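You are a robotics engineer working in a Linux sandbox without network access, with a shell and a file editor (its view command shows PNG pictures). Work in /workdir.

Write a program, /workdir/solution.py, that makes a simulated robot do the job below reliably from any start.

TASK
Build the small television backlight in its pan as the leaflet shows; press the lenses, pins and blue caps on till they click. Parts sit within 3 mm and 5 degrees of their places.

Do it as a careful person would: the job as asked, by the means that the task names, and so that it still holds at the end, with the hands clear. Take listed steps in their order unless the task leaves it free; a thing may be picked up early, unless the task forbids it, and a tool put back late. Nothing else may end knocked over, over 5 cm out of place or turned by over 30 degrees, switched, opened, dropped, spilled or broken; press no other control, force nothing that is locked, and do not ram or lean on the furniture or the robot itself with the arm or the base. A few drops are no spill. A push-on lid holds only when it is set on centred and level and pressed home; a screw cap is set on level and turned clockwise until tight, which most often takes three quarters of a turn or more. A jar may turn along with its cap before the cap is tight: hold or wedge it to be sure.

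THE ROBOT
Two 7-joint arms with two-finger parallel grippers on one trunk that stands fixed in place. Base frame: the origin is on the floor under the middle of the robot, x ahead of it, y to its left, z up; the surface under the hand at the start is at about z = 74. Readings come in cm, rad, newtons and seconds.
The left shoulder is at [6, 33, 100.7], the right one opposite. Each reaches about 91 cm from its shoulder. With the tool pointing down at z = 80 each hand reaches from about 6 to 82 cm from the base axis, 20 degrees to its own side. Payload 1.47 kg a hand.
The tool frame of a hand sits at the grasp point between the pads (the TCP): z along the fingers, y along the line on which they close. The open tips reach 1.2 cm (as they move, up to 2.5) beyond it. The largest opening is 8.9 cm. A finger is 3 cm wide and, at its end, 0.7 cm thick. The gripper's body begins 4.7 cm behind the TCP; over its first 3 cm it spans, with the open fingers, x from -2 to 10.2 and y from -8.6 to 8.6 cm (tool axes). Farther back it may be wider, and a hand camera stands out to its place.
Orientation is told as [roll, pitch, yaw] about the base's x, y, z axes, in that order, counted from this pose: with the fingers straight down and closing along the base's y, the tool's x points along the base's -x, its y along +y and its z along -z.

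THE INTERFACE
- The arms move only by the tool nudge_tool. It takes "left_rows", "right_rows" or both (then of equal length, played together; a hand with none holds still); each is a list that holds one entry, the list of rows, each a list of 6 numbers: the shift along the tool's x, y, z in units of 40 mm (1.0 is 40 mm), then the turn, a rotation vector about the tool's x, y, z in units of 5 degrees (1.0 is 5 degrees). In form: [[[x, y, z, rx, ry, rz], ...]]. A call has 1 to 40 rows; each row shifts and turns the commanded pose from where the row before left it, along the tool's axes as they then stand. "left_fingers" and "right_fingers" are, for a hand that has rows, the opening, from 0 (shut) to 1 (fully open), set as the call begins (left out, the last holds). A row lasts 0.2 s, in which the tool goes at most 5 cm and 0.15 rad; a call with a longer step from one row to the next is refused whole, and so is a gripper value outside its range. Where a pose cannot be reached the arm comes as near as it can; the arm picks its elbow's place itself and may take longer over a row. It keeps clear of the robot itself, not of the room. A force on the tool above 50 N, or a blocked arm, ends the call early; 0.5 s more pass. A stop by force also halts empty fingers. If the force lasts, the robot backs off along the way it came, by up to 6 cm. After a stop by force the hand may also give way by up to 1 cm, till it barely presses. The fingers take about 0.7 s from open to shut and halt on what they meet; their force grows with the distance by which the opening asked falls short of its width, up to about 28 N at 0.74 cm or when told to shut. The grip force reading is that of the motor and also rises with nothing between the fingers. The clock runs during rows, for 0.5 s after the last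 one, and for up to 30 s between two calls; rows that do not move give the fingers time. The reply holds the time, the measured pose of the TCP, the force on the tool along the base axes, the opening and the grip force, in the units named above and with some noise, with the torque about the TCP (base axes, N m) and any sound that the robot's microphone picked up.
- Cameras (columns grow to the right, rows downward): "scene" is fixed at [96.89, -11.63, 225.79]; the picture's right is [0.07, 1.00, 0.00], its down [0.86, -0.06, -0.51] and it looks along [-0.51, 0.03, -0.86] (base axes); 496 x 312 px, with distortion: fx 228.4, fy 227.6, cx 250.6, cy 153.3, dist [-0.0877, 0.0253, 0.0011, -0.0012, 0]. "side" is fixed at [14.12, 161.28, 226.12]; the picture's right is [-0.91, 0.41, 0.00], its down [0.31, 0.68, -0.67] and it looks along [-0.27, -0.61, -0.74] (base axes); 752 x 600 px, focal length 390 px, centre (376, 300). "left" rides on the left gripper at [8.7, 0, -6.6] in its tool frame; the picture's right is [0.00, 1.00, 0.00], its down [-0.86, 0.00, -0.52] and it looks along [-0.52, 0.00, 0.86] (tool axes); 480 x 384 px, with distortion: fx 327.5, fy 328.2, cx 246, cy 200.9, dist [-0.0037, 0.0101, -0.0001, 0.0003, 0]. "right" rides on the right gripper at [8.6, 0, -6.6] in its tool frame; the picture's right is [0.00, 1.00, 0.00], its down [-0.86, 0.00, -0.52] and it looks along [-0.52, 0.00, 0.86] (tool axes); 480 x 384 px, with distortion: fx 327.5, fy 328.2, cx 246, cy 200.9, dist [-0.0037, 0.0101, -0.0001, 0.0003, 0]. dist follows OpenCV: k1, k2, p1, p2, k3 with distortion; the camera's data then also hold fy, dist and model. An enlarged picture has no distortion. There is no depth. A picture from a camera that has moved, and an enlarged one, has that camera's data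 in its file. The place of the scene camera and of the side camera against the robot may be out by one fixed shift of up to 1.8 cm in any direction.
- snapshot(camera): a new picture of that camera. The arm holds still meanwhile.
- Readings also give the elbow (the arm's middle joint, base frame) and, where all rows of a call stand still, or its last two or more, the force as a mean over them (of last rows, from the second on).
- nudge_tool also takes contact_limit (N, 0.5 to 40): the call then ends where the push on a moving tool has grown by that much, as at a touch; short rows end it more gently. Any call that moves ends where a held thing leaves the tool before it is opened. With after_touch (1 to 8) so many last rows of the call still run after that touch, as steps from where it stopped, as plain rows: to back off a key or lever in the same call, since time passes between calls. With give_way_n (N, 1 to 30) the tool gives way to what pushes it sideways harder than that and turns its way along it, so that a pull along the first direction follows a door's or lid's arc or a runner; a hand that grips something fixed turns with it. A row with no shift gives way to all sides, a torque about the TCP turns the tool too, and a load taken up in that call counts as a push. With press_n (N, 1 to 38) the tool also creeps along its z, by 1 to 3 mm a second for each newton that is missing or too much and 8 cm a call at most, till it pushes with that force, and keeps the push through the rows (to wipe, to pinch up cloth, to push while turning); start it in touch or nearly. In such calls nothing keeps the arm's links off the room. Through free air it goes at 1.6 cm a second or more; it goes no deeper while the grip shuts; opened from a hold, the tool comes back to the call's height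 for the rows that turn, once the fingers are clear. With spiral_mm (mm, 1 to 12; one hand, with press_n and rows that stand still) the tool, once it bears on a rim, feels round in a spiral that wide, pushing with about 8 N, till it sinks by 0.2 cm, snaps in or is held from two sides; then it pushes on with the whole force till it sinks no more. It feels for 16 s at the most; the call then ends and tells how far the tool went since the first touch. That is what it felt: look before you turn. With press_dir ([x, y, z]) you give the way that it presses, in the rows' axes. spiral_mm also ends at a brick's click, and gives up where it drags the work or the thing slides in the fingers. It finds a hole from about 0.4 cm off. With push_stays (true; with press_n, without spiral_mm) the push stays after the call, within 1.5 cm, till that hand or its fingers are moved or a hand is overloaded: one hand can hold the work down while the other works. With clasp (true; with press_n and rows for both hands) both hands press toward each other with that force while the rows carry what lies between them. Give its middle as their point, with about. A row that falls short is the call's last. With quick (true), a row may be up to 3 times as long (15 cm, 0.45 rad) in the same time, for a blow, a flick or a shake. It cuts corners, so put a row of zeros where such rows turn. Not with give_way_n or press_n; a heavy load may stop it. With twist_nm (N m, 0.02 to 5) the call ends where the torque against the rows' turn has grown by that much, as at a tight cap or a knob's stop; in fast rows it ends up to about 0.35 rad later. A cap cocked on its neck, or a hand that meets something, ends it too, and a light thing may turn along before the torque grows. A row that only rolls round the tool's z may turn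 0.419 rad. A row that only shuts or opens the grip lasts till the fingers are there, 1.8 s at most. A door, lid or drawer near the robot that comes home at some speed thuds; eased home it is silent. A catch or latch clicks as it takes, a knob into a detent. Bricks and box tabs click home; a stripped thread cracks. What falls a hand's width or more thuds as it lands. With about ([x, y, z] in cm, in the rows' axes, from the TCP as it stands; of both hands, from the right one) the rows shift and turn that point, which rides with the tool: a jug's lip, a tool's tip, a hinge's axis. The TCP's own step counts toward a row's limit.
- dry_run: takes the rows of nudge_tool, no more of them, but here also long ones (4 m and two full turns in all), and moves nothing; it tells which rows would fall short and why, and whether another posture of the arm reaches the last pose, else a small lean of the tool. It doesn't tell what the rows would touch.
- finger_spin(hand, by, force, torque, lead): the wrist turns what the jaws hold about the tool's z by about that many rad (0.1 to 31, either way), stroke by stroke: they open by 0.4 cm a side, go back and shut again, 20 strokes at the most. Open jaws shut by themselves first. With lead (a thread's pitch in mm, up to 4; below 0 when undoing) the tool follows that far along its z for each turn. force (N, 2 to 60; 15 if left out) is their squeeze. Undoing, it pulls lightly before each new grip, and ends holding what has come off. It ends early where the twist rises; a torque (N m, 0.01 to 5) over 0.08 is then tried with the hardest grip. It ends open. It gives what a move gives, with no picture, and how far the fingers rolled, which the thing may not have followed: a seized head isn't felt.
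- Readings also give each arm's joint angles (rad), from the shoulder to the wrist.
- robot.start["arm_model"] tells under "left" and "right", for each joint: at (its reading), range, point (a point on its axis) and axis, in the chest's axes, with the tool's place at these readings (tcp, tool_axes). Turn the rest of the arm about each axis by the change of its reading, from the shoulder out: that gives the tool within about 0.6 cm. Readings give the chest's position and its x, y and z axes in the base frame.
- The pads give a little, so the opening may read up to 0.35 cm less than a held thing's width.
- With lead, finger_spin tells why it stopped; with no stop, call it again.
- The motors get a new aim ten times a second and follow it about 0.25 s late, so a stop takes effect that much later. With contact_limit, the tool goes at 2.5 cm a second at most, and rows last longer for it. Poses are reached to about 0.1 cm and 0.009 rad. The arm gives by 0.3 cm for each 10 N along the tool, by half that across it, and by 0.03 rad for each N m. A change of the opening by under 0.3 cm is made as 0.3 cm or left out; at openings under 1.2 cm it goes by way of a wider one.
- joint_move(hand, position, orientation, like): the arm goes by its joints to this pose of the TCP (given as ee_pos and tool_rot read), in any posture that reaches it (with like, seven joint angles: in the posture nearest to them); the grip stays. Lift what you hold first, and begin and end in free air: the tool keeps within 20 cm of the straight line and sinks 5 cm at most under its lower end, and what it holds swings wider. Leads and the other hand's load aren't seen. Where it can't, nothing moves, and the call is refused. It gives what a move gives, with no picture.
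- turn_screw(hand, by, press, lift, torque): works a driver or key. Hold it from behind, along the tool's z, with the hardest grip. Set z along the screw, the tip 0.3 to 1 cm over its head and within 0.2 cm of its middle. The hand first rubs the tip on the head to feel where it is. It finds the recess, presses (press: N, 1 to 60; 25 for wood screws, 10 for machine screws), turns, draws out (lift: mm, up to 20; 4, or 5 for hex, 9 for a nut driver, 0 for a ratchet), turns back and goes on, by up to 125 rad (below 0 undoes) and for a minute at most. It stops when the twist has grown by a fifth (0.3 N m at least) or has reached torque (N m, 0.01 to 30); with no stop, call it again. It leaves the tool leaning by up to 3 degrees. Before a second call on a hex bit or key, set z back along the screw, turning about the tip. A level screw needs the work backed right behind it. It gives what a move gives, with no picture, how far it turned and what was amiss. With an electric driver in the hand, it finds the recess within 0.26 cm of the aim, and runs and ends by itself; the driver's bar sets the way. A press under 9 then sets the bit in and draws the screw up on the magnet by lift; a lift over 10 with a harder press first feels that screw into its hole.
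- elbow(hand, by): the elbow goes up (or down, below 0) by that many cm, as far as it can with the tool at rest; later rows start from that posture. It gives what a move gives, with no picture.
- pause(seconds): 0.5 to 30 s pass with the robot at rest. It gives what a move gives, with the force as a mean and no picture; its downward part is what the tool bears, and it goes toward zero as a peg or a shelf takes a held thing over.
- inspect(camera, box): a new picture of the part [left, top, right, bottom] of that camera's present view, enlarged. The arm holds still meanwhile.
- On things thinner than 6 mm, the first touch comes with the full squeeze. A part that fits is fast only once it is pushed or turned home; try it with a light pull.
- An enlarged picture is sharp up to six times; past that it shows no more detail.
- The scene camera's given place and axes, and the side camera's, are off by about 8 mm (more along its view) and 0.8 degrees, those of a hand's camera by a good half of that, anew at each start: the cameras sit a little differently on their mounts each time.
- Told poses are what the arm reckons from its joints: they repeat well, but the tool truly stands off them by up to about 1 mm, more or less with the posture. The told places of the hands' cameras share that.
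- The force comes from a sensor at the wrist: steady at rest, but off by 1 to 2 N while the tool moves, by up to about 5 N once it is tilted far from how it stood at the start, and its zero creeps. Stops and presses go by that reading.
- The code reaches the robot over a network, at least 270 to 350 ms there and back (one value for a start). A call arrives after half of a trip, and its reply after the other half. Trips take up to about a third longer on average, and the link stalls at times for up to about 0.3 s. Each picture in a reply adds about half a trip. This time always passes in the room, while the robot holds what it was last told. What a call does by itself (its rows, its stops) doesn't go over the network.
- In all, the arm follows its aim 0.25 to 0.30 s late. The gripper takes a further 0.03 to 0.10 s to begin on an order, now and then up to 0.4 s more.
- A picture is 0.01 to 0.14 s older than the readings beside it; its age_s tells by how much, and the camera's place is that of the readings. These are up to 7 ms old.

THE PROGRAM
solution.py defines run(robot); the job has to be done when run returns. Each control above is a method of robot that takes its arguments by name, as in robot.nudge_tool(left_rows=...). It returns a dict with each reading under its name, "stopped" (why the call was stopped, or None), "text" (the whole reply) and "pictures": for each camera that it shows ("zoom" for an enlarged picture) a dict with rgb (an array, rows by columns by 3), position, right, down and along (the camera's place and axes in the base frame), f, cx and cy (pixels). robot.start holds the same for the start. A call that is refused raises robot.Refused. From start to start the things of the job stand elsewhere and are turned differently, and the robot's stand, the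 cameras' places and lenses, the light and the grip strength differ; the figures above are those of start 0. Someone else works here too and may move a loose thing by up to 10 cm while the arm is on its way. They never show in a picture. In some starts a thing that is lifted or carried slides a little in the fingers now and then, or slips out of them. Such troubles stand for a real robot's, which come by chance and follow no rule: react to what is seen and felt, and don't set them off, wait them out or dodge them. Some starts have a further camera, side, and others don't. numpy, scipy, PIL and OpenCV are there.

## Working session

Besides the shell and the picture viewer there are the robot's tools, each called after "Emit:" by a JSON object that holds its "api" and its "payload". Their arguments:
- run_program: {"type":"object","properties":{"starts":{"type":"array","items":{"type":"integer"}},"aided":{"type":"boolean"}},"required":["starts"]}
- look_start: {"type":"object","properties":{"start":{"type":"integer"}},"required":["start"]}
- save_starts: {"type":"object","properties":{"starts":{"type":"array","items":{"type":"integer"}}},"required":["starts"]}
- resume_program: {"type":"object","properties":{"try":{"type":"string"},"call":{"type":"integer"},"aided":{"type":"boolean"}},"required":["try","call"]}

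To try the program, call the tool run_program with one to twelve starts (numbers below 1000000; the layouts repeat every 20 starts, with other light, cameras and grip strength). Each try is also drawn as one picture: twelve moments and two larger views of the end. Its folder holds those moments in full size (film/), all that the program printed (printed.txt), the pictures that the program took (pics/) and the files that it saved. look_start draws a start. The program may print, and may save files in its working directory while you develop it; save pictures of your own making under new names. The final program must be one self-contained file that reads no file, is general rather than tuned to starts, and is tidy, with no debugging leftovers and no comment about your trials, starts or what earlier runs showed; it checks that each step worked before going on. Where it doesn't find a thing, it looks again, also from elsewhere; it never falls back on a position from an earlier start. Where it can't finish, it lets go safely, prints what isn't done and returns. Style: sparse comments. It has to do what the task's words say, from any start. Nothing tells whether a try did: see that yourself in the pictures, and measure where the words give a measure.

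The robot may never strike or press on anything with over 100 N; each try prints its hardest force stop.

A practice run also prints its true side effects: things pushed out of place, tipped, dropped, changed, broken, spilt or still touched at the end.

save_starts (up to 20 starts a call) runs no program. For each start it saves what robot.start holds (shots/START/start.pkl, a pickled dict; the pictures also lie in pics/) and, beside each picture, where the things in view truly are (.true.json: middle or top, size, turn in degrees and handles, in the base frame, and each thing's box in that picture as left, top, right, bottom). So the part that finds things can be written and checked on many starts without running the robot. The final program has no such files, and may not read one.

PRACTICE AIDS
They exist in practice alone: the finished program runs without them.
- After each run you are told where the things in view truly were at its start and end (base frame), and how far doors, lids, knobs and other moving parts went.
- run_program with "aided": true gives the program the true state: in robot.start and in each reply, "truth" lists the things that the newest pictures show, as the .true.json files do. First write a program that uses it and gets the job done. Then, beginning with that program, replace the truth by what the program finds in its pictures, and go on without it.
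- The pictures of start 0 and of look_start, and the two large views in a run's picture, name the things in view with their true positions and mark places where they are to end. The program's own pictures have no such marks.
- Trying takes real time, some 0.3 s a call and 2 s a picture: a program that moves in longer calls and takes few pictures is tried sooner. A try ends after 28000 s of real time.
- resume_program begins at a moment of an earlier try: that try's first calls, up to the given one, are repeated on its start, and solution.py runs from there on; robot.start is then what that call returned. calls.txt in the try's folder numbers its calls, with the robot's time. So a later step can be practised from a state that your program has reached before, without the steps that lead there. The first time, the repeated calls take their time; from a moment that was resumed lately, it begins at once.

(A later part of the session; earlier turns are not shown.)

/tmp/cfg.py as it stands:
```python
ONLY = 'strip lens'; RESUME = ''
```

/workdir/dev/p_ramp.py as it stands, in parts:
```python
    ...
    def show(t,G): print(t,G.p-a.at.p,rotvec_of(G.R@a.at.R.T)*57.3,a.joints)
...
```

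```bash
cd /workdir; cat > show.sh <<'E'
#!/bin/bash
# show.sh run [from] : printed text without the raw readings
grep -v -E '^(left|right|chest)[_ ]' /workdir/runs/$1*/printed.txt | grep -v 'changed by as much' | sed -e 's/ *(pic \([0-9]*\) call [0-9]*)/#\1/' | tr '\n' '~' | sed -e 's/\(#[0-9]*\)~/\1 /g' | tr '~' '\n' | sed -e 's/  */ /g' -e 's/\(\.[0-9][0-9]\)[0-9]*/\1/g' | cut -c1-220
E
chmod +x show.sh; ./show.sh 015 | head -120
```

```text
#1 #2 #3 #4 #5 #6 #7 #8 #9 #10 #11 #12 #13 #14 #15 #16 #17 #18 #19 #20 #21 #22 #23 #24 #25 #26 #27 [('strip', [49.6, -19.4, 75.6]), ('strip', [61.2, 8.9, 75.3]), ('strip', [72.4, 14.8, 75.0]), ('pin', [59.7, 21.9, 74.8])
## checkpoint 59 cpu 19 {'strip': 3, 'lens': 6, 'reflector': 1, 'pin': 2, 'diffuser': 1, 'frame': 1, 'cap': 4}
#28 #29 strip 0.92 2 [ 49.52 -19.38 75.55] 0.89
 pick strip right fit 1.0 [ 49.43 -19.6 78.3 ] [56.54 25.22 0.96]
 short -0.00 width 1.80 [0.4 0.3 0.6] [-0.03 0.22 0.32 2.47 1.04 0.27 -1.71]
#30 hold 0.71 [-0.21 -0.07 0.19] [-0.26 -4.38 -0.01]
 pan 0.88 [-0.11 -0. -0.03] 0.08
 aim [-0.01 -0.04 -0.08] [ 0.05 0.17 -0.17] [-0.52 30.14 0.58] [ 0.71 0.7 -0.41 1.91 0.48 0.09 -0.01]
 down True 0.17 [ 0.1 -0.2 0.9] 
#31 seated 0.71 [-0.03 -0.01 -0.15] 1.76 -0.21
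## checkpoint 82 cpu 20 {'strip': 2, 'lens': 6, 'reflector': 1, 'pin': 2, 'diffuser': 1, 'frame': 1, 'cap': 4}
#32 #33 strip 0.83 2 [61.03 9.06 75.25] 13.60
 pick strip right fit 2.2 [61.99 11.21 77.53] [62.37 12.19 -4.83]
 short -0.10 width 1.80 [ 0.3 0.2 -0.2] [ 0.76 0.92 -0.14 1.31 0.17 0.69 -0.5 ]
#34 hold 0.74 [-0.06 -0.04 -0.11] [-0.03 -3.1 -0.18]
 pan 0.82 [ 0.05 -0.02 -0.02] -0.09
 aim [-0.11 0.07 -0.07] [-0.02 0.16 -0.16] [-1.04 28.83 0.38] [ 0.52 0.71 -0.33 1.87 0.52 0.12 -0.16]
 down True 0.51 [ 0.2 -0.1 0.9] 
#35 seated 0.80 [0.13 0.05 0.23] 4.18 0.37
## checkpoint 105 cpu 20 {'strip': 1, 'lens': 6, 'reflector': 1, 'pin': 2, 'diffuser': 1, 'frame': 1, 'cap': 4}
#36 #37 strip 0.81 2 [72.47 14.86 75.02] 11.65
 pick strip left fit 1.3 [72.36 14.13 77.68] [50.48 34.1 8.39]
 short -0.01 width 1.80 [ 0.6 -0.2 -0.4] [-2.41 -1.1 2.65 1.12 -0.2 1.03 1.52]
#38 hold 0.73 [-0.2 -0.05 0.11] [-3.47 -2.83 -2. ]
 pan 0.90 [ 0.04 -0.12 0.07] 0.13
 aim [ 0.05 -0.02 0.01] [-0.23 0.21 0.04] [-2.84 28.33 4.94] [-2.17 -1.12 2.62 1.11 0.1 0.65 0.7 ]
 down True 0.38 [-0.2 -0.3 -0.3] 
#39 seated 0.78 [-0.04 0.03 -0.19] 4.11 -0.11
## checkpoint 129 cpu 21 {'lens': 6, 'reflector': 1, 'pin': 2, 'diffuser': 1, 'frame': 1, 'cap': 4}
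#40 pick lens right fit 2.5 [48.84 11.58 78.52] [24. 25. 0.]
 short 0.04 width 1.75 [0.1 0.1 0.5] [ 0.83 0.56 -0.04 1.97 -0.61 0.24 0.95]
#41 hold 0.48 [-0.13 0.01 0.02] [0.19 0.86 0.09]
 pan 0.79 [-0.07 0.14 -0.08] -0.06
 led 0.55 [-0.07 -0.03 -0.01]
 aim [-0.04 0.06 -0. ] [ 0.13 0.2 -0.11] [17.89 24.83 -0.37] [ 0.21 0.79 0.14 1.62 -0.33 0.32 0.26]
 down True 0.21 [-0.3 0.1 1.1] 
 press -0.28 [-6.2 -2.7 20.7] time: 269.8
heard: snap
#42 seated 0.58 [0.14 0.04 0.07] 0.69 8.94e-05
## checkpoint 152 cpu 22 {'lens': 5, 'reflector': 1, 'pin': 2, 'diffuser': 1, 'frame': 1, 'cap': 4}
#43 pick lens right fit 2.4 [53.78 11.64 78.51] [48. 25. 0.]
 short -0.11 width 1.75 [0.5 0.3 0.5] [ 0.83 0.65 -0.07 1.86 0.32 0.2 -0.35]
#44 hold 0.49 [-0.09 -0.08 0.01] [0.75 0.63 0.34]
 pan 0.77 [-0.08 0.33 -0.08] 0.51
 led 0.60 [-0.08 -0.03 -0.01]
 aim [0.02 0.04 0.01] [0.4 0.02 0.03] [17.64 24.91 -0.6 ] [ 0.48 0.75 -0.23 1.71 0.46 0.29 -0.38]
 down True 0.33 [0. 0.2 1. ] 
 press -0.06 [-13.6 -3.1 25.2] time: 314.3
heard: snap
#45 seated 0.56 [0.03 0.03 0.14] 0.39 0.00
## checkpoint 178 cpu 22 {'lens': 4, 'reflector': 1, 'pin': 2, 'diffuser': 1, 'frame': 1, 'cap': 4}
#46 pick lens right fit 2.5 [48.75 15.64 78.47] [48. 25. 0.]
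 short 0.02 width 1.75 [0.8 0.3 0.3] [ 0.69 0.64 0.15 1.9 -0.34 0.18 0.27]
#47 hold 0.52 [-0.06 -0.03 -0.02] [-0.08 0.92 -0.04]
 pan 0.85 [-0.04 -0.06 -0.07] -0.01
 led 0.52 [ 0.16 0.12 -0. ]
 aim [-0.15 -0.03 -0.21] [-0.21 0.28 0.11] [ 5.79 24.68 0.49] [ 0.13 0.7 0.03 1.78 -0.12 0.23 0.17]
 down True 0.74 [-0.1 -0.1 1.3] 
 press 0.67 [-12. -2. 24.8] time: 358.1
#48 seated 0.32 [0.32 0.41 0.12] 1.28 0.00
## checkpoint 204 cpu 23 {'lens': 3, 'reflector': 1, 'pin': 2, 'diffuser': 1, 'frame': 1, 'cap': 4}
#49 pick lens right fit 2.5 [53.75 15.64 78.47] [48. 25. 0.]
 short 0.01 width 1.75 [0.7 0.4 0.2] [ 0.76 0.72 0.04 1.74 -0.01 0.25 -0.04]
#50 hold 0.71 [ 0.38 0.02 -0.37] [ 0.16 -17.21 0.11]
 pan 0.84 [-0.11 0.07 0.02] 0.12
 led 0.48 [ 0.1 -0.06 0. ]
 aim [-0.03 -0.08 -0.36] [-0.08 0.39 -0.22] [29.95 42.53 -0.34] [ 0.04 0.72 0.36 2.09 0.1 -0.36 -0.41]
 down True 0.78 [1. 0.8 1.5] 
 press 0.68 [-8.1 -1.3 25.6] time: 402.8
#51 seated 0.49 [-0.12 -0.11 0.35] 1.79 0.01
## checkpoint 230 cpu 23 {'lens': 2, 'reflector': 1, 'pin': 2, 'diffuser': 1, 'frame': 1, 'cap': 4}
#52 pick lens right fit 2.4 [53.74 19.63 78.43] [48. 25. 0.]
 short 0.04 width 1.75 [0.9 0.3 0.3] [ 0.82 0.8 0.02 1.59 -0.02 0.31 0.01]
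#53 hold 0.71 [ 0.41 -0.01 -0.4 ] [ 0.01 -16.74 0.01]
 pan 0.83 [-0.02 -0.08 0.05] 0.27
 led 0.05 [ 0.01 -0.17 0. ]
 aim [-0.15 0.06 -0.28] [-0.26 0.41 0.15] [30.16 42.31 0.09] [-0.58 0.78 0.77 2.2 0.24 -0.32 -0.92]
 down True 0.74 [1.1 0.3 0.9] 
 press 0.57 [-5.9 -1.2 24.1] time: 445.5
#54 seated 0.50 [ 0.11 0.17 -0.46] 1.12 0.00
## checkpoint 254 cpu 24 {'lens': 1, 'reflector': 1, 'pin': 2, 'diffuser': 1, 'frame': 1, 'cap': 4}
#55 pick lens right fit 2.5 [48.76 19.63 78.43] [48. 25. 0.]
 short -0.13 width 1.75 [0.7 0.3 0.2] [ 0.92 0.71 -0.03 1.76 -0.02 0.24 0.08]
#56 hold 0.57 [ 0.01 -0.05 -0.1 ] [0.26 1.21 0.12]
 pan 0.85 [0.11 0.04 0.11] -0.11
 led 0.42 [ 0. -0.02 -0. ]
 aim [ 0.03 0.02 -0.05] [ 0.2 0.1 -0.01] [-5.69 24.18 0.09] [ 0.68 0.65 -0.39 1.93 0.13 0.22 0.38]
 down True 0.36 [ 0.5 -0.3 0.6] 
 press 0.01 [-9.7 -3.6 23.5] time: 489.9
heard: snap
#57 seated 0.59 [0.06 0.03 0.12] 0.64 0.00
## checkpoint 279 cpu 24 {'reflector': 1, 'pin': 2, 'diffuser': 1, 'frame': 1, 'cap': 4}
```

```bash
cd /workdir && wc -l src/*.py dev/*.py && cat build.sh mk.sh show.sh
```

```text
   113 src/10_geometry.py
    60 src/20_view.py
   170 src/22_edges.py
    97 src/24_parts.py
    55 src/25_heights.py
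   250 src/26_survey.py
    89 src/28_bench.py
   226 src/30_hand.py
   228 src/34_grasps.py
   111 src/40_moves.py
    69 src/42_measure.py
   163 src/44_job.py
    17 dev/boardfit.py
    46 dev/close.py
    37 dev/data.py
    30 dev/dims.py
    15 dev/draw.py
    22 dev/fing0.py
    23 dev/fing1.py
    24 dev/fing2.py
    19 dev/mosaic.py
    16 dev/mounts.py
    57 dev/p_close.py
    88 dev/p_dev.py
    16 dev/p_ramp.py
    18 dev/pan0.py
    25 dev/pan1.py
    37 dev/shapefit.py
    13 dev/t_bench.py
    13 dev/t_large.py
    26 dev/t_plan.py
    18 dev/t_small.py
    14 dev/t_spots.py
    11 dev/t_strips.py
  2216 total
#!/bin/bash
# build.sh [extra files]: concatenates src/*.py (or only those below 40 when extras are given) into solution.py
cd /workdir
python3 - "$@" <<'PY'
import sys,glob
fs=sorted(glob.glob('src/*.py'))
out='\n\n\n'.join(open(f).read().strip('\n') for f in fs+sys.argv[1:])+'\n'
compile(out,'solution.py','exec'); open('solution.py','w').write(out); print(len(out.split('\n')),'lines')
PY
#!/bin/bash
# mk.sh "only kinds" [resume state file] : dev build
cd /workdir; echo "ONLY = '$1'; RESUME = '$2'" > /tmp/cfg.py; ./build.sh dev/p_dev.py /tmp/cfg.py ${@:3}
#!/bin/bash
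# show.sh run [from] : printed text without the raw readings
grep -v -E '^(left|right|chest)[_ ]' /workdir/runs/$1*/printed.txt | grep -v 'changed by as much' | sed -e 's/ *(pic \([0-9]*\) call [0-9]*)/#\1/' | tr '\n' '~' | sed -e 's/\(#[0-9]*\)~/\1 /g' | tr '~' '\n' | sed -e 's/  */ /g' -e 's/\(\.[0-9][0-9]\)[0-9]*/\1/g' | cut -c1-220
```

```bash
cd /workdir && cat src/10_geometry.py src/20_view.py src/22_edges.py
```

```text
"""Builds the small television backlight: strips, lenses, reflector, pins, diffuser, frame, caps."""
import copy
import functools
import itertools

import cv2
import numpy as np
from scipy.optimize import least_squares
from scipy.spatial.transform import Rotation

UP = np.array([0.0, 0.0, 1.0])
EX, EY = np.array([1.0, 0.0, 0.0]), np.array([0.0, 1.0, 0.0])


def vec(*a):
    return np.array(a, float)


def unit(v):
    return v / (np.linalg.norm(v, axis=-1, keepdims=True) + 1e-12)


def norm(v):
    return float(np.linalg.norm(v))


def turn(rotvec):
    return cv2.Rodrigues(np.asarray(rotvec, float))[0]


def rotvec_of(rot):
    return Rotation.from_matrix(rot).as_rotvec()


def rot_x(deg):
    return turn(EX * np.radians(deg))


def rot_y(deg):
    return turn(EY * np.radians(deg))


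def rot_z(deg):
    return turn(UP * np.radians(deg))


def wrap(deg, period=360.0):
    return (deg + period / 2) % period - period / 2


def heading(v):
    return float(np.degrees(np.arctan2(v[1], v[0])))


def angle(a, b):
    return float(np.degrees(np.arccos(np.clip(unit(a) @ unit(b), -1, 1))))


def flat(v):
    return vec(v[0], v[1], 0.0)


def aim(az, tilt=0.0, roll=0.0):
    """Tool axes with the camera side facing azimuth az; a positive tilt raises that side."""
    return rot_z(az) @ np.diag([1.0, -1.0, -1.0]) @ rot_y(tilt) @ rot_x(roll)


def upright(axis):
    """The smallest rotation that takes z to axis."""
    k = np.cross(UP, axis)
    if norm(k) < 1e-6:
        return np.eye(3) if axis[2] > 0 else rot_x(180)
    return turn(unit(k) * np.radians(angle(UP, axis)))


class Pose:
    def __init__(self, p=(0, 0, 0), rot=None):
        self.p = np.array(p, float)
        self.R = np.eye(3) if rot is None else np.array(rot, float)

    def __call__(self, points):
        return np.asarray(points, float) @ self.R.T + self.p

    def __matmul__(self, other):
        return Pose(self(other.p), self.R @ other.R)

    def inv(self):
        return Pose(-self.R.T @ self.p, self.R.T)

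    def shifted(self, d):
        return Pose(self.p + d, self.R)

    def stepped(self, x):
        return Pose(self.p + x[:3], turn(x[3:6]) @ self.R)

    @property
    def yaw(self):
        return heading(self.R[:, 0])

    @property
    def axis(self):
        return self.R[:, 2]


def lying(x, y, z, yaw=0.0):
    return Pose((x, y, z), rot_z(yaw))


def box_points(low, high, step):
    """Points on the faces of a box."""
    axes = [np.linspace(a, b, max(2, int(np.ceil((b - a) / step)) + 1)) for a, b in zip(low, high)]
    grid = np.stack(np.meshgrid(*axes, indexing="ij"), -1).reshape(-1, 3)
    return grid[np.any(np.isclose(grid, low) | np.isclose(grid, high), axis=1)]
class View:
    """A picture with its camera; pose maps camera axes (right, down, along) to the base frame."""

    def __init__(self, pic, fix=None):
        self.rgb = np.ascontiguousarray(pic["rgb"][..., :3])
        self.f = vec(pic["f"], pic.get("fy") or pic["f"])
        self.c = vec(pic["cx"], pic["cy"]) - 0.5
        dist = pic.get("dist")
        self.dist = np.zeros(5) if dist is None else np.array(dist, float)
        axes = np.array([pic["right"], pic["down"], pic["along"]], float).T
        self.told = Pose(pic["position"], Rotation.from_matrix(axes).as_matrix())
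        self.pose = self.told if fix is None else self.told @ fix
        self.size = vec(self.rgb.shape[1], self.rgb.shape[0])
        self.hidden = np.zeros(self.rgb.shape[:2], np.uint8)
        self.blurs = {}

    def pixels(self, q):
        xy = q[..., :2] / np.maximum(q[..., 2:], 1e-3)
        if self.dist.any():
            k1, k2, p1, p2, _ = self.dist
            x, y = xy[..., 0], xy[..., 1]
            r2 = np.minimum(x * x + y * y, 2.0)
            radial = 1 + k1 * r2 + k2 * r2 * r2
            xy = np.stack([x * radial + 2 * p1 * x * y + p2 * (r2 + 2 * x * x),
                           y * radial + p1 * (r2 + 2 * y * y) + 2 * p2 * x * y], -1)
        return xy * self.f + self.c

    def project(self, points):
        return self.pixels((np.asarray(points, float) - self.pose.p) @ self.pose.R)

    def rays(self, uv):
        uv = np.asarray(uv, float)
        q = np.concatenate([(uv - self.c) / self.f, np.ones(uv.shape[:-1] + (1,))], -1)
        for _ in range(3 if self.dist.any() else 0):
            q[..., :2] += (uv - self.pixels(q)) / self.f
        return unit(q @ self.pose.R.T)

    def at_height(self, uv, z):
        d = self.rays(uv)
        return self.pose.p + d * ((z - self.pose.p[2]) / np.minimum(d[..., 2:], -1e-3))

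    def holds(self, uv, margin=0.0):
        inside = np.all((uv >= margin) & (uv <= self.size - 1 - margin), axis=-1)
        k = np.clip(np.round(uv), 0, self.size - 1).astype(int)
        return inside & (self.hidden[k[..., 1], k[..., 0]] == 0)

    def cover(self, points):
        """Leaves out what lies behind the hull of these points."""
        uv = np.round(np.clip(self.project(points), -9e3, 9e3)).astype(np.int32)
        cv2.fillConvexPoly(self.hidden, cv2.convexHull(uv), 1)

    def sample(self, uv, blur=0.0):
        blur = round(blur, 1)
        if blur not in self.blurs:
            image = self.rgb.astype(np.float32)
            self.blurs[blur] = cv2.GaussianBlur(image, (0, 0), blur) if blur else image
        uv = np.clip(uv, -5, 2000).astype(np.float32)
        grid = uv.reshape(len(uv), -1, 2)
        out = cv2.remap(self.blurs[blur], grid, None, cv2.INTER_LINEAR, borderMode=cv2.BORDER_REPLICATE)
        return out.reshape(uv.shape[:-1] + (3,))
# An edge sample is a row: point, tangent, side (1 where brighter on the left, seen from above;
# -1 where darker; 0 where either) and the way it has to face to be seen.
def line(a, b, side=1, facing=(0, 0, 0), step=0.3):
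    a, b = np.array(a, float), np.array(b, float)
    n = max(2, int(round(norm(b - a) / step)))
    points = a + (b - a) * ((np.arange(n) + 0.5) / n)[:, None]
    return np.hstack([points, np.tile(np.r_[unit(b - a), side, facing], (n, 1))])


def loop(corners, z, side=1, step=0.3):
    pairs = zip(corners, list(corners[1:]) + [corners[0]])
    return np.vstack([line((*a, z), (*b, z), side, step=step) for a, b in pairs])


def oblong(a, b, x=0.0, y=0.0):
    return [(x - a, y - b), (x + a, y - b), (x + a, y + b), (x - a, y + b)]


def ring(x, y, z, r, side=1, n=16):
    a = np.arange(n) * 2 * np.pi / n
    c, s, o = np.cos(a), np.sin(a), np.zeros(n)
    return np.c_[x + r * c, y + r * s, o + z, -s, c, o, o + side, o, o, o]


class Shape:
    def __init__(self, *parts):
        self.rows = np.vstack(parts)

    def edges(self, eye):
        return self.rows[np.sum((eye - self.rows[:, :3]) * self.rows[:, 7:], axis=1) >= 0]


class Trace:
    """The contrast across each edge sample of a shape as seen in one view."""

    def __init__(self, view, rel, shape, reach):
        rows = shape.edges(rel.inv().p)
        q = rel(rows[:, :3])
        uv = view.pixels(q)
        keep = view.holds(uv, 2) & (q[:, 2] > 2)
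        self.view, self.total = view, len(rows)
        self.rows, self.uv, q = rows[keep], uv[keep], q[keep]
        self.count = len(self.rows)
        if not self.count:
            return
        along = unit(view.pixels(q + 0.01 * self.rows[:, 3:6] @ rel.R.T) - self.uv)
        self.normal = np.c_[along[:, 1], -along[:, 0]]
        self.scale = view.f[0] / np.median(q[:, 2])
        self.step = max(0.5, reach * self.scale / 16)
        half = int(max(reach * self.scale, 2.0) / self.step) + 2
        self.offsets = np.arange(-half + 1, half) * self.step
        blur = max(0.7, 0.8 * self.step, view.f[0] / 1300)
        across = np.arange(-half, half + 1)[None, :, None] * self.step * self.normal[:, None]
        profile = sum(view.sample(self.uv[:, None] + across + k * blur * along[:, None], blur)
                      for k in (-1.5, 0, 1.5)) / 3
        slope = (profile[:, 2:] - profile[:, :-2]) * (1.25 * np.hypot(blur, 0.7) / self.step)
        side = self.rows[:, 6:7]
        self.contrast = np.where(side == 0, np.sqrt(np.mean(slope ** 2, axis=2)),
                                 np.maximum(side * (slope @ vec(0.5, 0.35, 0.15)), 0))
        g = np.pad(self.contrast, ((0, 0), (1, 1)), constant_values=1e3)
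        before, here, after = g[:, :-2], g[:, 1:-1], g[:, 2:]
        peak = (here > before) & (here >= after)
        bend = np.where(peak, before - 2 * here + after, -1.0)
        self.at = self.offsets + peak * self.step * 0.5 * (before - after) / bend
        self.strength = peak * here ** 2 / (here ** 2 + 12.0 ** 2) * (here / (here.max(1, keepdims=True) + 1e-6)) ** 0.3

    def shift(self, rel):
        return np.sum((self.view.pixels(rel(self.rows[:, :3])) - self.uv) * self.normal, axis=1)

    def nearest(self, shift, width):
        miss = self.at - shift[:, None]
        pull = self.strength * np.exp(-0.5 * (miss / width) ** 2)
        k = np.arange(self.count), pull.argmax(1)
        return miss[k], pull[k]

    def votes(self, shifts, width):
        near = np.exp(-0.5 * ((self.offsets[:, None] - self.offsets) / width) ** 2)
        field = (self.strength[:, :, None] * near).max(1)
        k = np.round((shifts - self.offsets[0]) / self.step).astype(int)
        inside = (k >= 0) & (k < len(self.offsets))
        return np.sum(inside * field[np.arange(self.count)[:, None], np.clip(k, 0, len(self.offsets) - 1)], axis=0)


def align(scene, spread, reaches, tries=0):
    """Finds the x that lays the shapes of scene(x), a list of (view, shape-to-camera pose, shape), on their edges."""
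    spread = np.array(spread, float)
    free = np.flatnonzero(spread)
    x, cover = np.zeros(len(spread)), np.diag(spread[free] ** 2)
    rng = np.random.default_rng(0)
    for level, reach in enumerate(reaches):
        traces = [Trace(view, rel, shape, reach) for view, rel, shape in scene(x)]
        used = [k for k, t in enumerate(traces) if t.count]
        if not used:
            return x, traces, spread
        nudged = [scene(x + 1e-3 * spread[j] * np.eye(len(x))[j]) for j in free]
        slopes = {k: np.stack([traces[k].shift(s[k][1]) for s in nudged], 1) / (1e-3 * spread[free]) for k in used}
        step, widths = np.zeros(len(free)), (0.5, 0.35, 0.25, 0.25)
        prior = 1 / spread[free] ** 2
        if tries and level < max(1, len(reaches) - 1):
            moves = np.vstack([slopes[k] / (0.6 * reach * traces[k].scale) for k in used])
            scatter = np.linalg.cholesky(np.linalg.inv(moves.T @ moves * len(free) / len(moves) + np.diag(prior)))
            best = step[:, None]
            for shrink in (1.0, 0.5, 0.25):
                trials = np.hstack([best, np.repeat(best, tries // best.shape[1], 1)])
                trials[:, best.shape[1]:] += shrink * scatter @ rng.normal(size=trials[:, best.shape[1]:].shape)
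                votes = sum(traces[k].votes(slopes[k] @ trials, max(1.0, (0.07 + 0.1 * shrink) * reach * traces[k].scale))
                            for k in used)
                best = trials[:, np.argsort(-votes * np.exp(-0.01 * prior @ (x[free, None] + trials) ** 2))[:6]]
            step, widths = best[:, 0], (0.2, 0.15, 0.12)
        for width in widths:
            info = np.diag(prior)
            pull = -info @ (x[free] + step)
            for k in used:
                t, slope = traces[k], slopes[k]
                miss, weight = t.nearest(slope @ step, max(0.8, width * reach * t.scale))
                weight = weight / max(0.7, 0.02 * t.scale, 0.1 * reach * t.scale) ** 2
                info += slope.T @ (slope * weight[:, None])
                pull += slope.T @ (weight * miss)
            cover = np.linalg.inv(info)
            step = step + cover @ pull
        x[free] += step
    error = np.zeros(len(x))
    error[free] = np.sqrt(np.diag(cover))
    return x, [Trace(view, rel, shape, 0.12) for view, rel, shape in scene(x)], error


def support(traces):
    """The share of the edge samples in view that lie on an edge, and the share that is in view."""
    hits = sum(t.nearest(np.zeros(t.count), max(0.9, 0.035 * t.scale))[1].sum() for t in traces if t.count)
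    count = sum(t.count for t in traces)
    return hits / max(count, 1), max([t.count / max(t.total, 1) for t in traces], default=0.0)


def fit(views, shape, pose, spread, reaches=(0.5, 0.2, 0.1), tries=600, axes=Pose()):
    """The pose, told in these axes, near the given one that suits the views; spread is its leeway in cm and degrees."""
    spread = np.r_[spread[:3], np.radians(spread[3:])]
    eyes = [v.pose.inv() @ axes for v in views]
    x, traces, error = align(lambda x: [(v, e @ pose.stepped(x), shape) for v, e in zip(views, eyes)],
                             spread, reaches, tries)
    found = pose.stepped(x)
    found.score, found.seen = support(traces)
    found.error = np.r_[error[:3], np.degrees(error[3:])]
    return found


class Revolved:
    """A round part; its profile lists (radius, height) from the bottom up."""

    def __init__(self, profile, *marks, side=0):
        self.r, self.z = np.array(profile, float).T
        self.side = side
        self.rows = np.vstack([ring(0, 0, z, r, 0, max(10, int(56 * r))) for r, z in profile] + list(marks))

    def inside(self, points):
        z = points[..., 2]
        limit = np.interp(z, self.z + 1e-4 * np.arange(len(self.z)), self.r) - 0.012
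        return (np.hypot(points[..., 0], points[..., 1]) < limit) & (z > self.z[0] + 0.01) & (z < self.z[-1] - 0.01)

    def edges(self, eye):
        rows = [self.rows[np.sum((eye - self.rows[:, :3]) * self.rows[:, 7:], axis=1) >= 0]]
        for r0, r1, z0, z1 in zip(self.r, self.r[1:], self.z, self.z[1:]):
            if z1 - z0 < 0.14:
                continue
            c = (r0 + (r1 - r0) / (z1 - z0) * (eye[2] - z0)) / (np.hypot(eye[0], eye[1]) + 1e-6)
            for a in np.arctan2(eye[1], eye[0]) + np.arccos(c) * vec(-1, 1) if abs(c) < 1 else ():
                out = vec(np.cos(a), np.sin(a), 0)
                rows.append(line(r0 * out + z0 * UP, r1 * out + z1 * UP, 0, step=0.1))
        rows = np.vstack(rows)
        ahead = rows[:, None, :3] + unit(eye - rows[:, :3])[:, None] * np.arange(0.03, 2.2, 0.06)[:, None]
        return rows[~self.inside(ahead).any(1)]
```

```bash
cd /workdir && cat src/24_parts.py src/25_heights.py
```

```text
FLOOR, BED, SOCKET, RIM, POST_TOP = 0.3, 0.55, 0.8, 2.7, 4.7
BEDS = (-6.4, 0.0, 6.4)
LEDS = [(u, v) for u in BEDS for v in (-2.7, 2.7)]
PEGS = [(u, v) for u in BEDS for v in (-4.5, 4.5)]
SOCKETS = [(-3.2, 0.0), (3.2, 0.0)]
POSTS = [(u, v) for u in (-10.6, 10.6) for v in (-6.6, 6.6)]
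STANDS = [(u, v) for u in (-10.0, -6.0, -2.0) for v in (-2.5, 2.5)]


def slab(a, b, z, x=0.0, y=0.0):
    """Points that cover a level oblong."""
    u, v = np.meshgrid(np.linspace(-a, a, int(a / 0.035) + 2), np.linspace(-b, b, int(b / 0.035) + 2))
    return np.c_[u.ravel() + x, v.ravel() + y, np.zeros(u.size) + z]


@functools.lru_cache(None)
def disc(r, z, x=0.0, y=0.0):
    points = slab(r, r, z)
    return points[np.hypot(points[:, 0], points[:, 1]) <= r] + (x, y, 0)


def border(a, b, width, z):
    points = slab(a, b, z)
    return points[(np.abs(points[:, 0]) >= a - width) | (np.abs(points[:, 1]) >= b - width)]


def spun(profile):
    heights = np.arange(profile[0][1], profile[-1][1] + 0.01, 0.06)
    radii = np.interp(heights, [z + 1e-4 * k for k, (_, z) in enumerate(profile)], [r for r, _ in profile])
    return np.vstack([disc(r + 0.02, z) for r, z in zip(radii, heights)])


def seen_from(rows, way):
    rows[:, 7:] = way
    return rows


class Kind:
    """A kind of thing: its edges, points that cover it, and the height at which it is searched for."""

    def __init__(self, name, shape, solid, level=0.0, period=180):
        self.name, self.shape, self.solid, self.level, self.period = name, shape, np.vstack(solid), level, period
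        self.hull = box_points(self.solid.min(0) * vec(1, 1, 0) + min(0, self.solid[:, 2].min()) * UP, self.solid.max(0), 99)
        self.middle = self.hull.mean(0)
        self.round = isinstance(shape, Revolved)
        rows = shape.rows[:, :3]
        self.underside = rows if self.round else np.vstack([rows, self.solid[::max(7, len(self.solid) // 300)]]) * vec(1, 1, 0)


def round_kind(name, profile, *marks):
    return Kind(name, Revolved(profile, *marks), [spun(profile)], profile[-1][1] / 2)


def reflector_solid():
    points = slab(9.87, 5.87, 0)
    inside = np.minimum(9.87 - np.abs(points[:, 0]), 5.87 - np.abs(points[:, 1]))
    points[:, 2] = np.clip(2.0 - 2.05 * inside, 0.1, 1.78)
    return points


def diffuser_outline():
    half = [(-10.3, -7.12), (10.3, -7.12), (10.3, -6.3), (11.12, -6.3), (11.12, -1.22), (13.32, -1.22),
            (13.32, 1.22), (11.12, 1.22), (11.12, 6.3), (10.3, 6.3)]
    return half + [(-x, -y) for x, y in half]


RIM_EDGES = np.vstack([loop(oblong(11.27, 7.27), RIM - 0.01), loop(oblong(10.01, 6.01), RIM - 0.01, -1)])
BED_EDGES = np.vstack([loop(oblong(0.51, 5.0, u), BED - 0.01) for u in BEDS]
                      + [ring(u, v, SOCKET, 0.21, -1, 8) for u, v in SOCKETS])
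PAN = Kind("pan", Shape(RIM_EDGES, BED_EDGES),
           [slab(10, 6, FLOOR), border(11.3, 7.3, 1.3, RIM)] + [slab(0.5, 5.0, BED, u) for u in BEDS]
           + [disc(0.6, SOCKET, *p) for p in SOCKETS] + [disc(0.18, 1.1, *p) for p in PEGS]
           + [disc(0.27, POST_TOP, *p) for p in POSTS], RIM)
STRIP = Kind("strip", Shape(loop(oblong(5.096, 0.896), 0.16, step=0.25),
                            *[ring(u, 0, 0.16, 0.21, -1, 8) for u in (-4.5, 4.5)],
                            *[ring(u, 0, 0.2, 0.245, 0, 8) for u in (-2.7, 2.7)]),
             [slab(5.1, 0.9, 0.16), disc(0.25, 0.3, -2.7), disc(0.25, 0.3, 2.7)], 0.8)
REFLECTOR = Kind("reflector", Shape(loop(oblong(9.87, 5.87), 1.77),
                                    *[ring(u, v, 0.11, 1.01, 0, 20) for u, v in LEDS],
                                    *[ring(u, v, 0.11, 0.35, -1, 8) for u, v in PEGS],
                                    *[ring(u, v, 0.11, 0.31, -1, 8) for u, v in SOCKETS]),
                 [reflector_solid()], 1.77)
DIFFUSER = Kind("diffuser", Shape(loop(diffuser_outline(), 0.15, step=0.25)),
                [slab(11.1, 6.3, 0.2), slab(10.3, 7.1, 0.2), slab(13.3, 1.2, 0.2)], 2.15)
BLOCK = Kind("block under the diffuser", DIFFUSER.shape, [slab(9.5, 5.5, 0.0)])
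FRAME = Kind("frame", Shape(loop(oblong(11.4, 7.4), 0.87, 0), loop(oblong(9.8, 5.8), 0.87, 0),
                            *[ring(u, v, 0.88, 0.3, -1, 10) for u, v in POSTS]), [border(11.4, 7.4, 1.6, 0.9)], 0.87)
BOARD = Kind("peg board", Shape(loop(oblong(12.46, 4.97), 0.78), *[ring(2.0, v, 1.1, 0.65, -1, 12) for v in (-2.5, 2.5)],
                                *[ring(u, v, 0.96, 0.2, -1, 5) for u in (6.0, 10.0) for v in (-2.5, 2.5)]),
             [slab(12.5, 5, 0.8)] + [disc(0.65, 1.4, *p) for p in STANDS + [(2.0, -2.5), (2.0, 2.5)]]
             + [disc(0.2, 1.5, u, v) for u in (6.0, 10.0) for v in (-2.5, 2.5)], 0.8, 360)
REST = Kind("strip rest", Shape(loop(oblong(7.96, 4.96), 0.72), *[loop(oblong(7.46, 0.36, 0, v), 1.52) for v in (-4.0, 4.0)]),
            [slab(8, 5, 0.8)] + [slab(7.5, 0.37, 1.6, 0, v) for v in (-4.0, 4.0)], 0.8)
LENS = round_kind("lens", [(0.88, 0.0), (0.88, 0.6), (0.72, 0.79)])
PIN = round_kind("pin", [(0.096, -0.48), (0.2, -0.33), (0.2, 0.0), (0.7, 0.0), (0.7, 0.13), (0.42, 0.13),
                         (0.42, 1.07), (0.39, 1.07), (0.07, 1.72)])
CAP = round_kind("cap", [(0.65, 0.0), (0.65, 1.19)], seen_from(ring(0, 0, 0, 0.39, 0, 20), -UP))
AREA = (vec(30.0, -82.0), vec(100.0, 56.0))
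CELL = 0.1


def grid(step, z):
    x, y = np.meshgrid(*[a + step * np.arange(round((b - a) / step)) for a, b in zip(*AREA)], indexing="ij")
    return np.stack([x, y, np.full_like(x, z)], -1)


def cells(points):
    last = np.round((AREA[1] - AREA[0]) / CELL) - 1
    k = np.clip(np.round((np.asarray(points)[..., :2] - AREA[0]) / CELL), 0, last).astype(int)
    return k[..., 0], k[..., 1]


def swell(field, radius):
    return cv2.dilate(field, cv2.getStructuringElement(cv2.MORPH_ELLIPSE, (2 * int(round(radius / CELL)) + 1,) * 2))


class Thing:
    def __init__(self, kind, pose):
        self.kind, self.pose = kind, pose
        self.seat = None
        self.views, self.missed, self.tries = [], [], 0

    @property
    def middle(self):
        return self.pose(self.kind.middle)


class Heights:
    """How high things stand over each spot of the bench."""

    def __init__(self, ground, things):
        self.z = ground.copy()
        for thing in things:
            points = thing.pose(thing.kind.solid)
            tops = np.maximum(points[:, 2], ground[cells(points)] + 0.08)
            np.maximum.at(self.z, cells(points), tops.astype(np.float32))
        self.close, self.wide = swell(self.z, 0.1), swell(self.z, 0.7)

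    def at(self, points):
        return self.z[cells(points)]

    def gap(self, points, wide=False):
        return float(np.min(points[:, 2] - (self.wide if wide else self.close)[cells(points)]))

    def shade(self, view, table):
        """The pixels of a view that show something standing on the bench."""
        h, w = view.rgb.shape[:2]
        rays = view.rays(np.stack(np.meshgrid(np.arange(0.5, w, 2), np.arange(0.5, h, 2)), -1))
        mask = np.zeros(rays.shape[:2], bool)
        for z in table + vec(0.04, 0.7, 1.2, 1.7, 2.15, 2.65, 3.7, 4.6):
            mask |= self.close[cells(view.pose.p + rays * (z - view.pose.p[2]) / np.minimum(rays[..., 2:], -1e-3))] >= z
        return cv2.resize(cv2.dilate(mask.astype(np.uint8), np.ones((2, 2), np.uint8)), (w, h)) > 0
```

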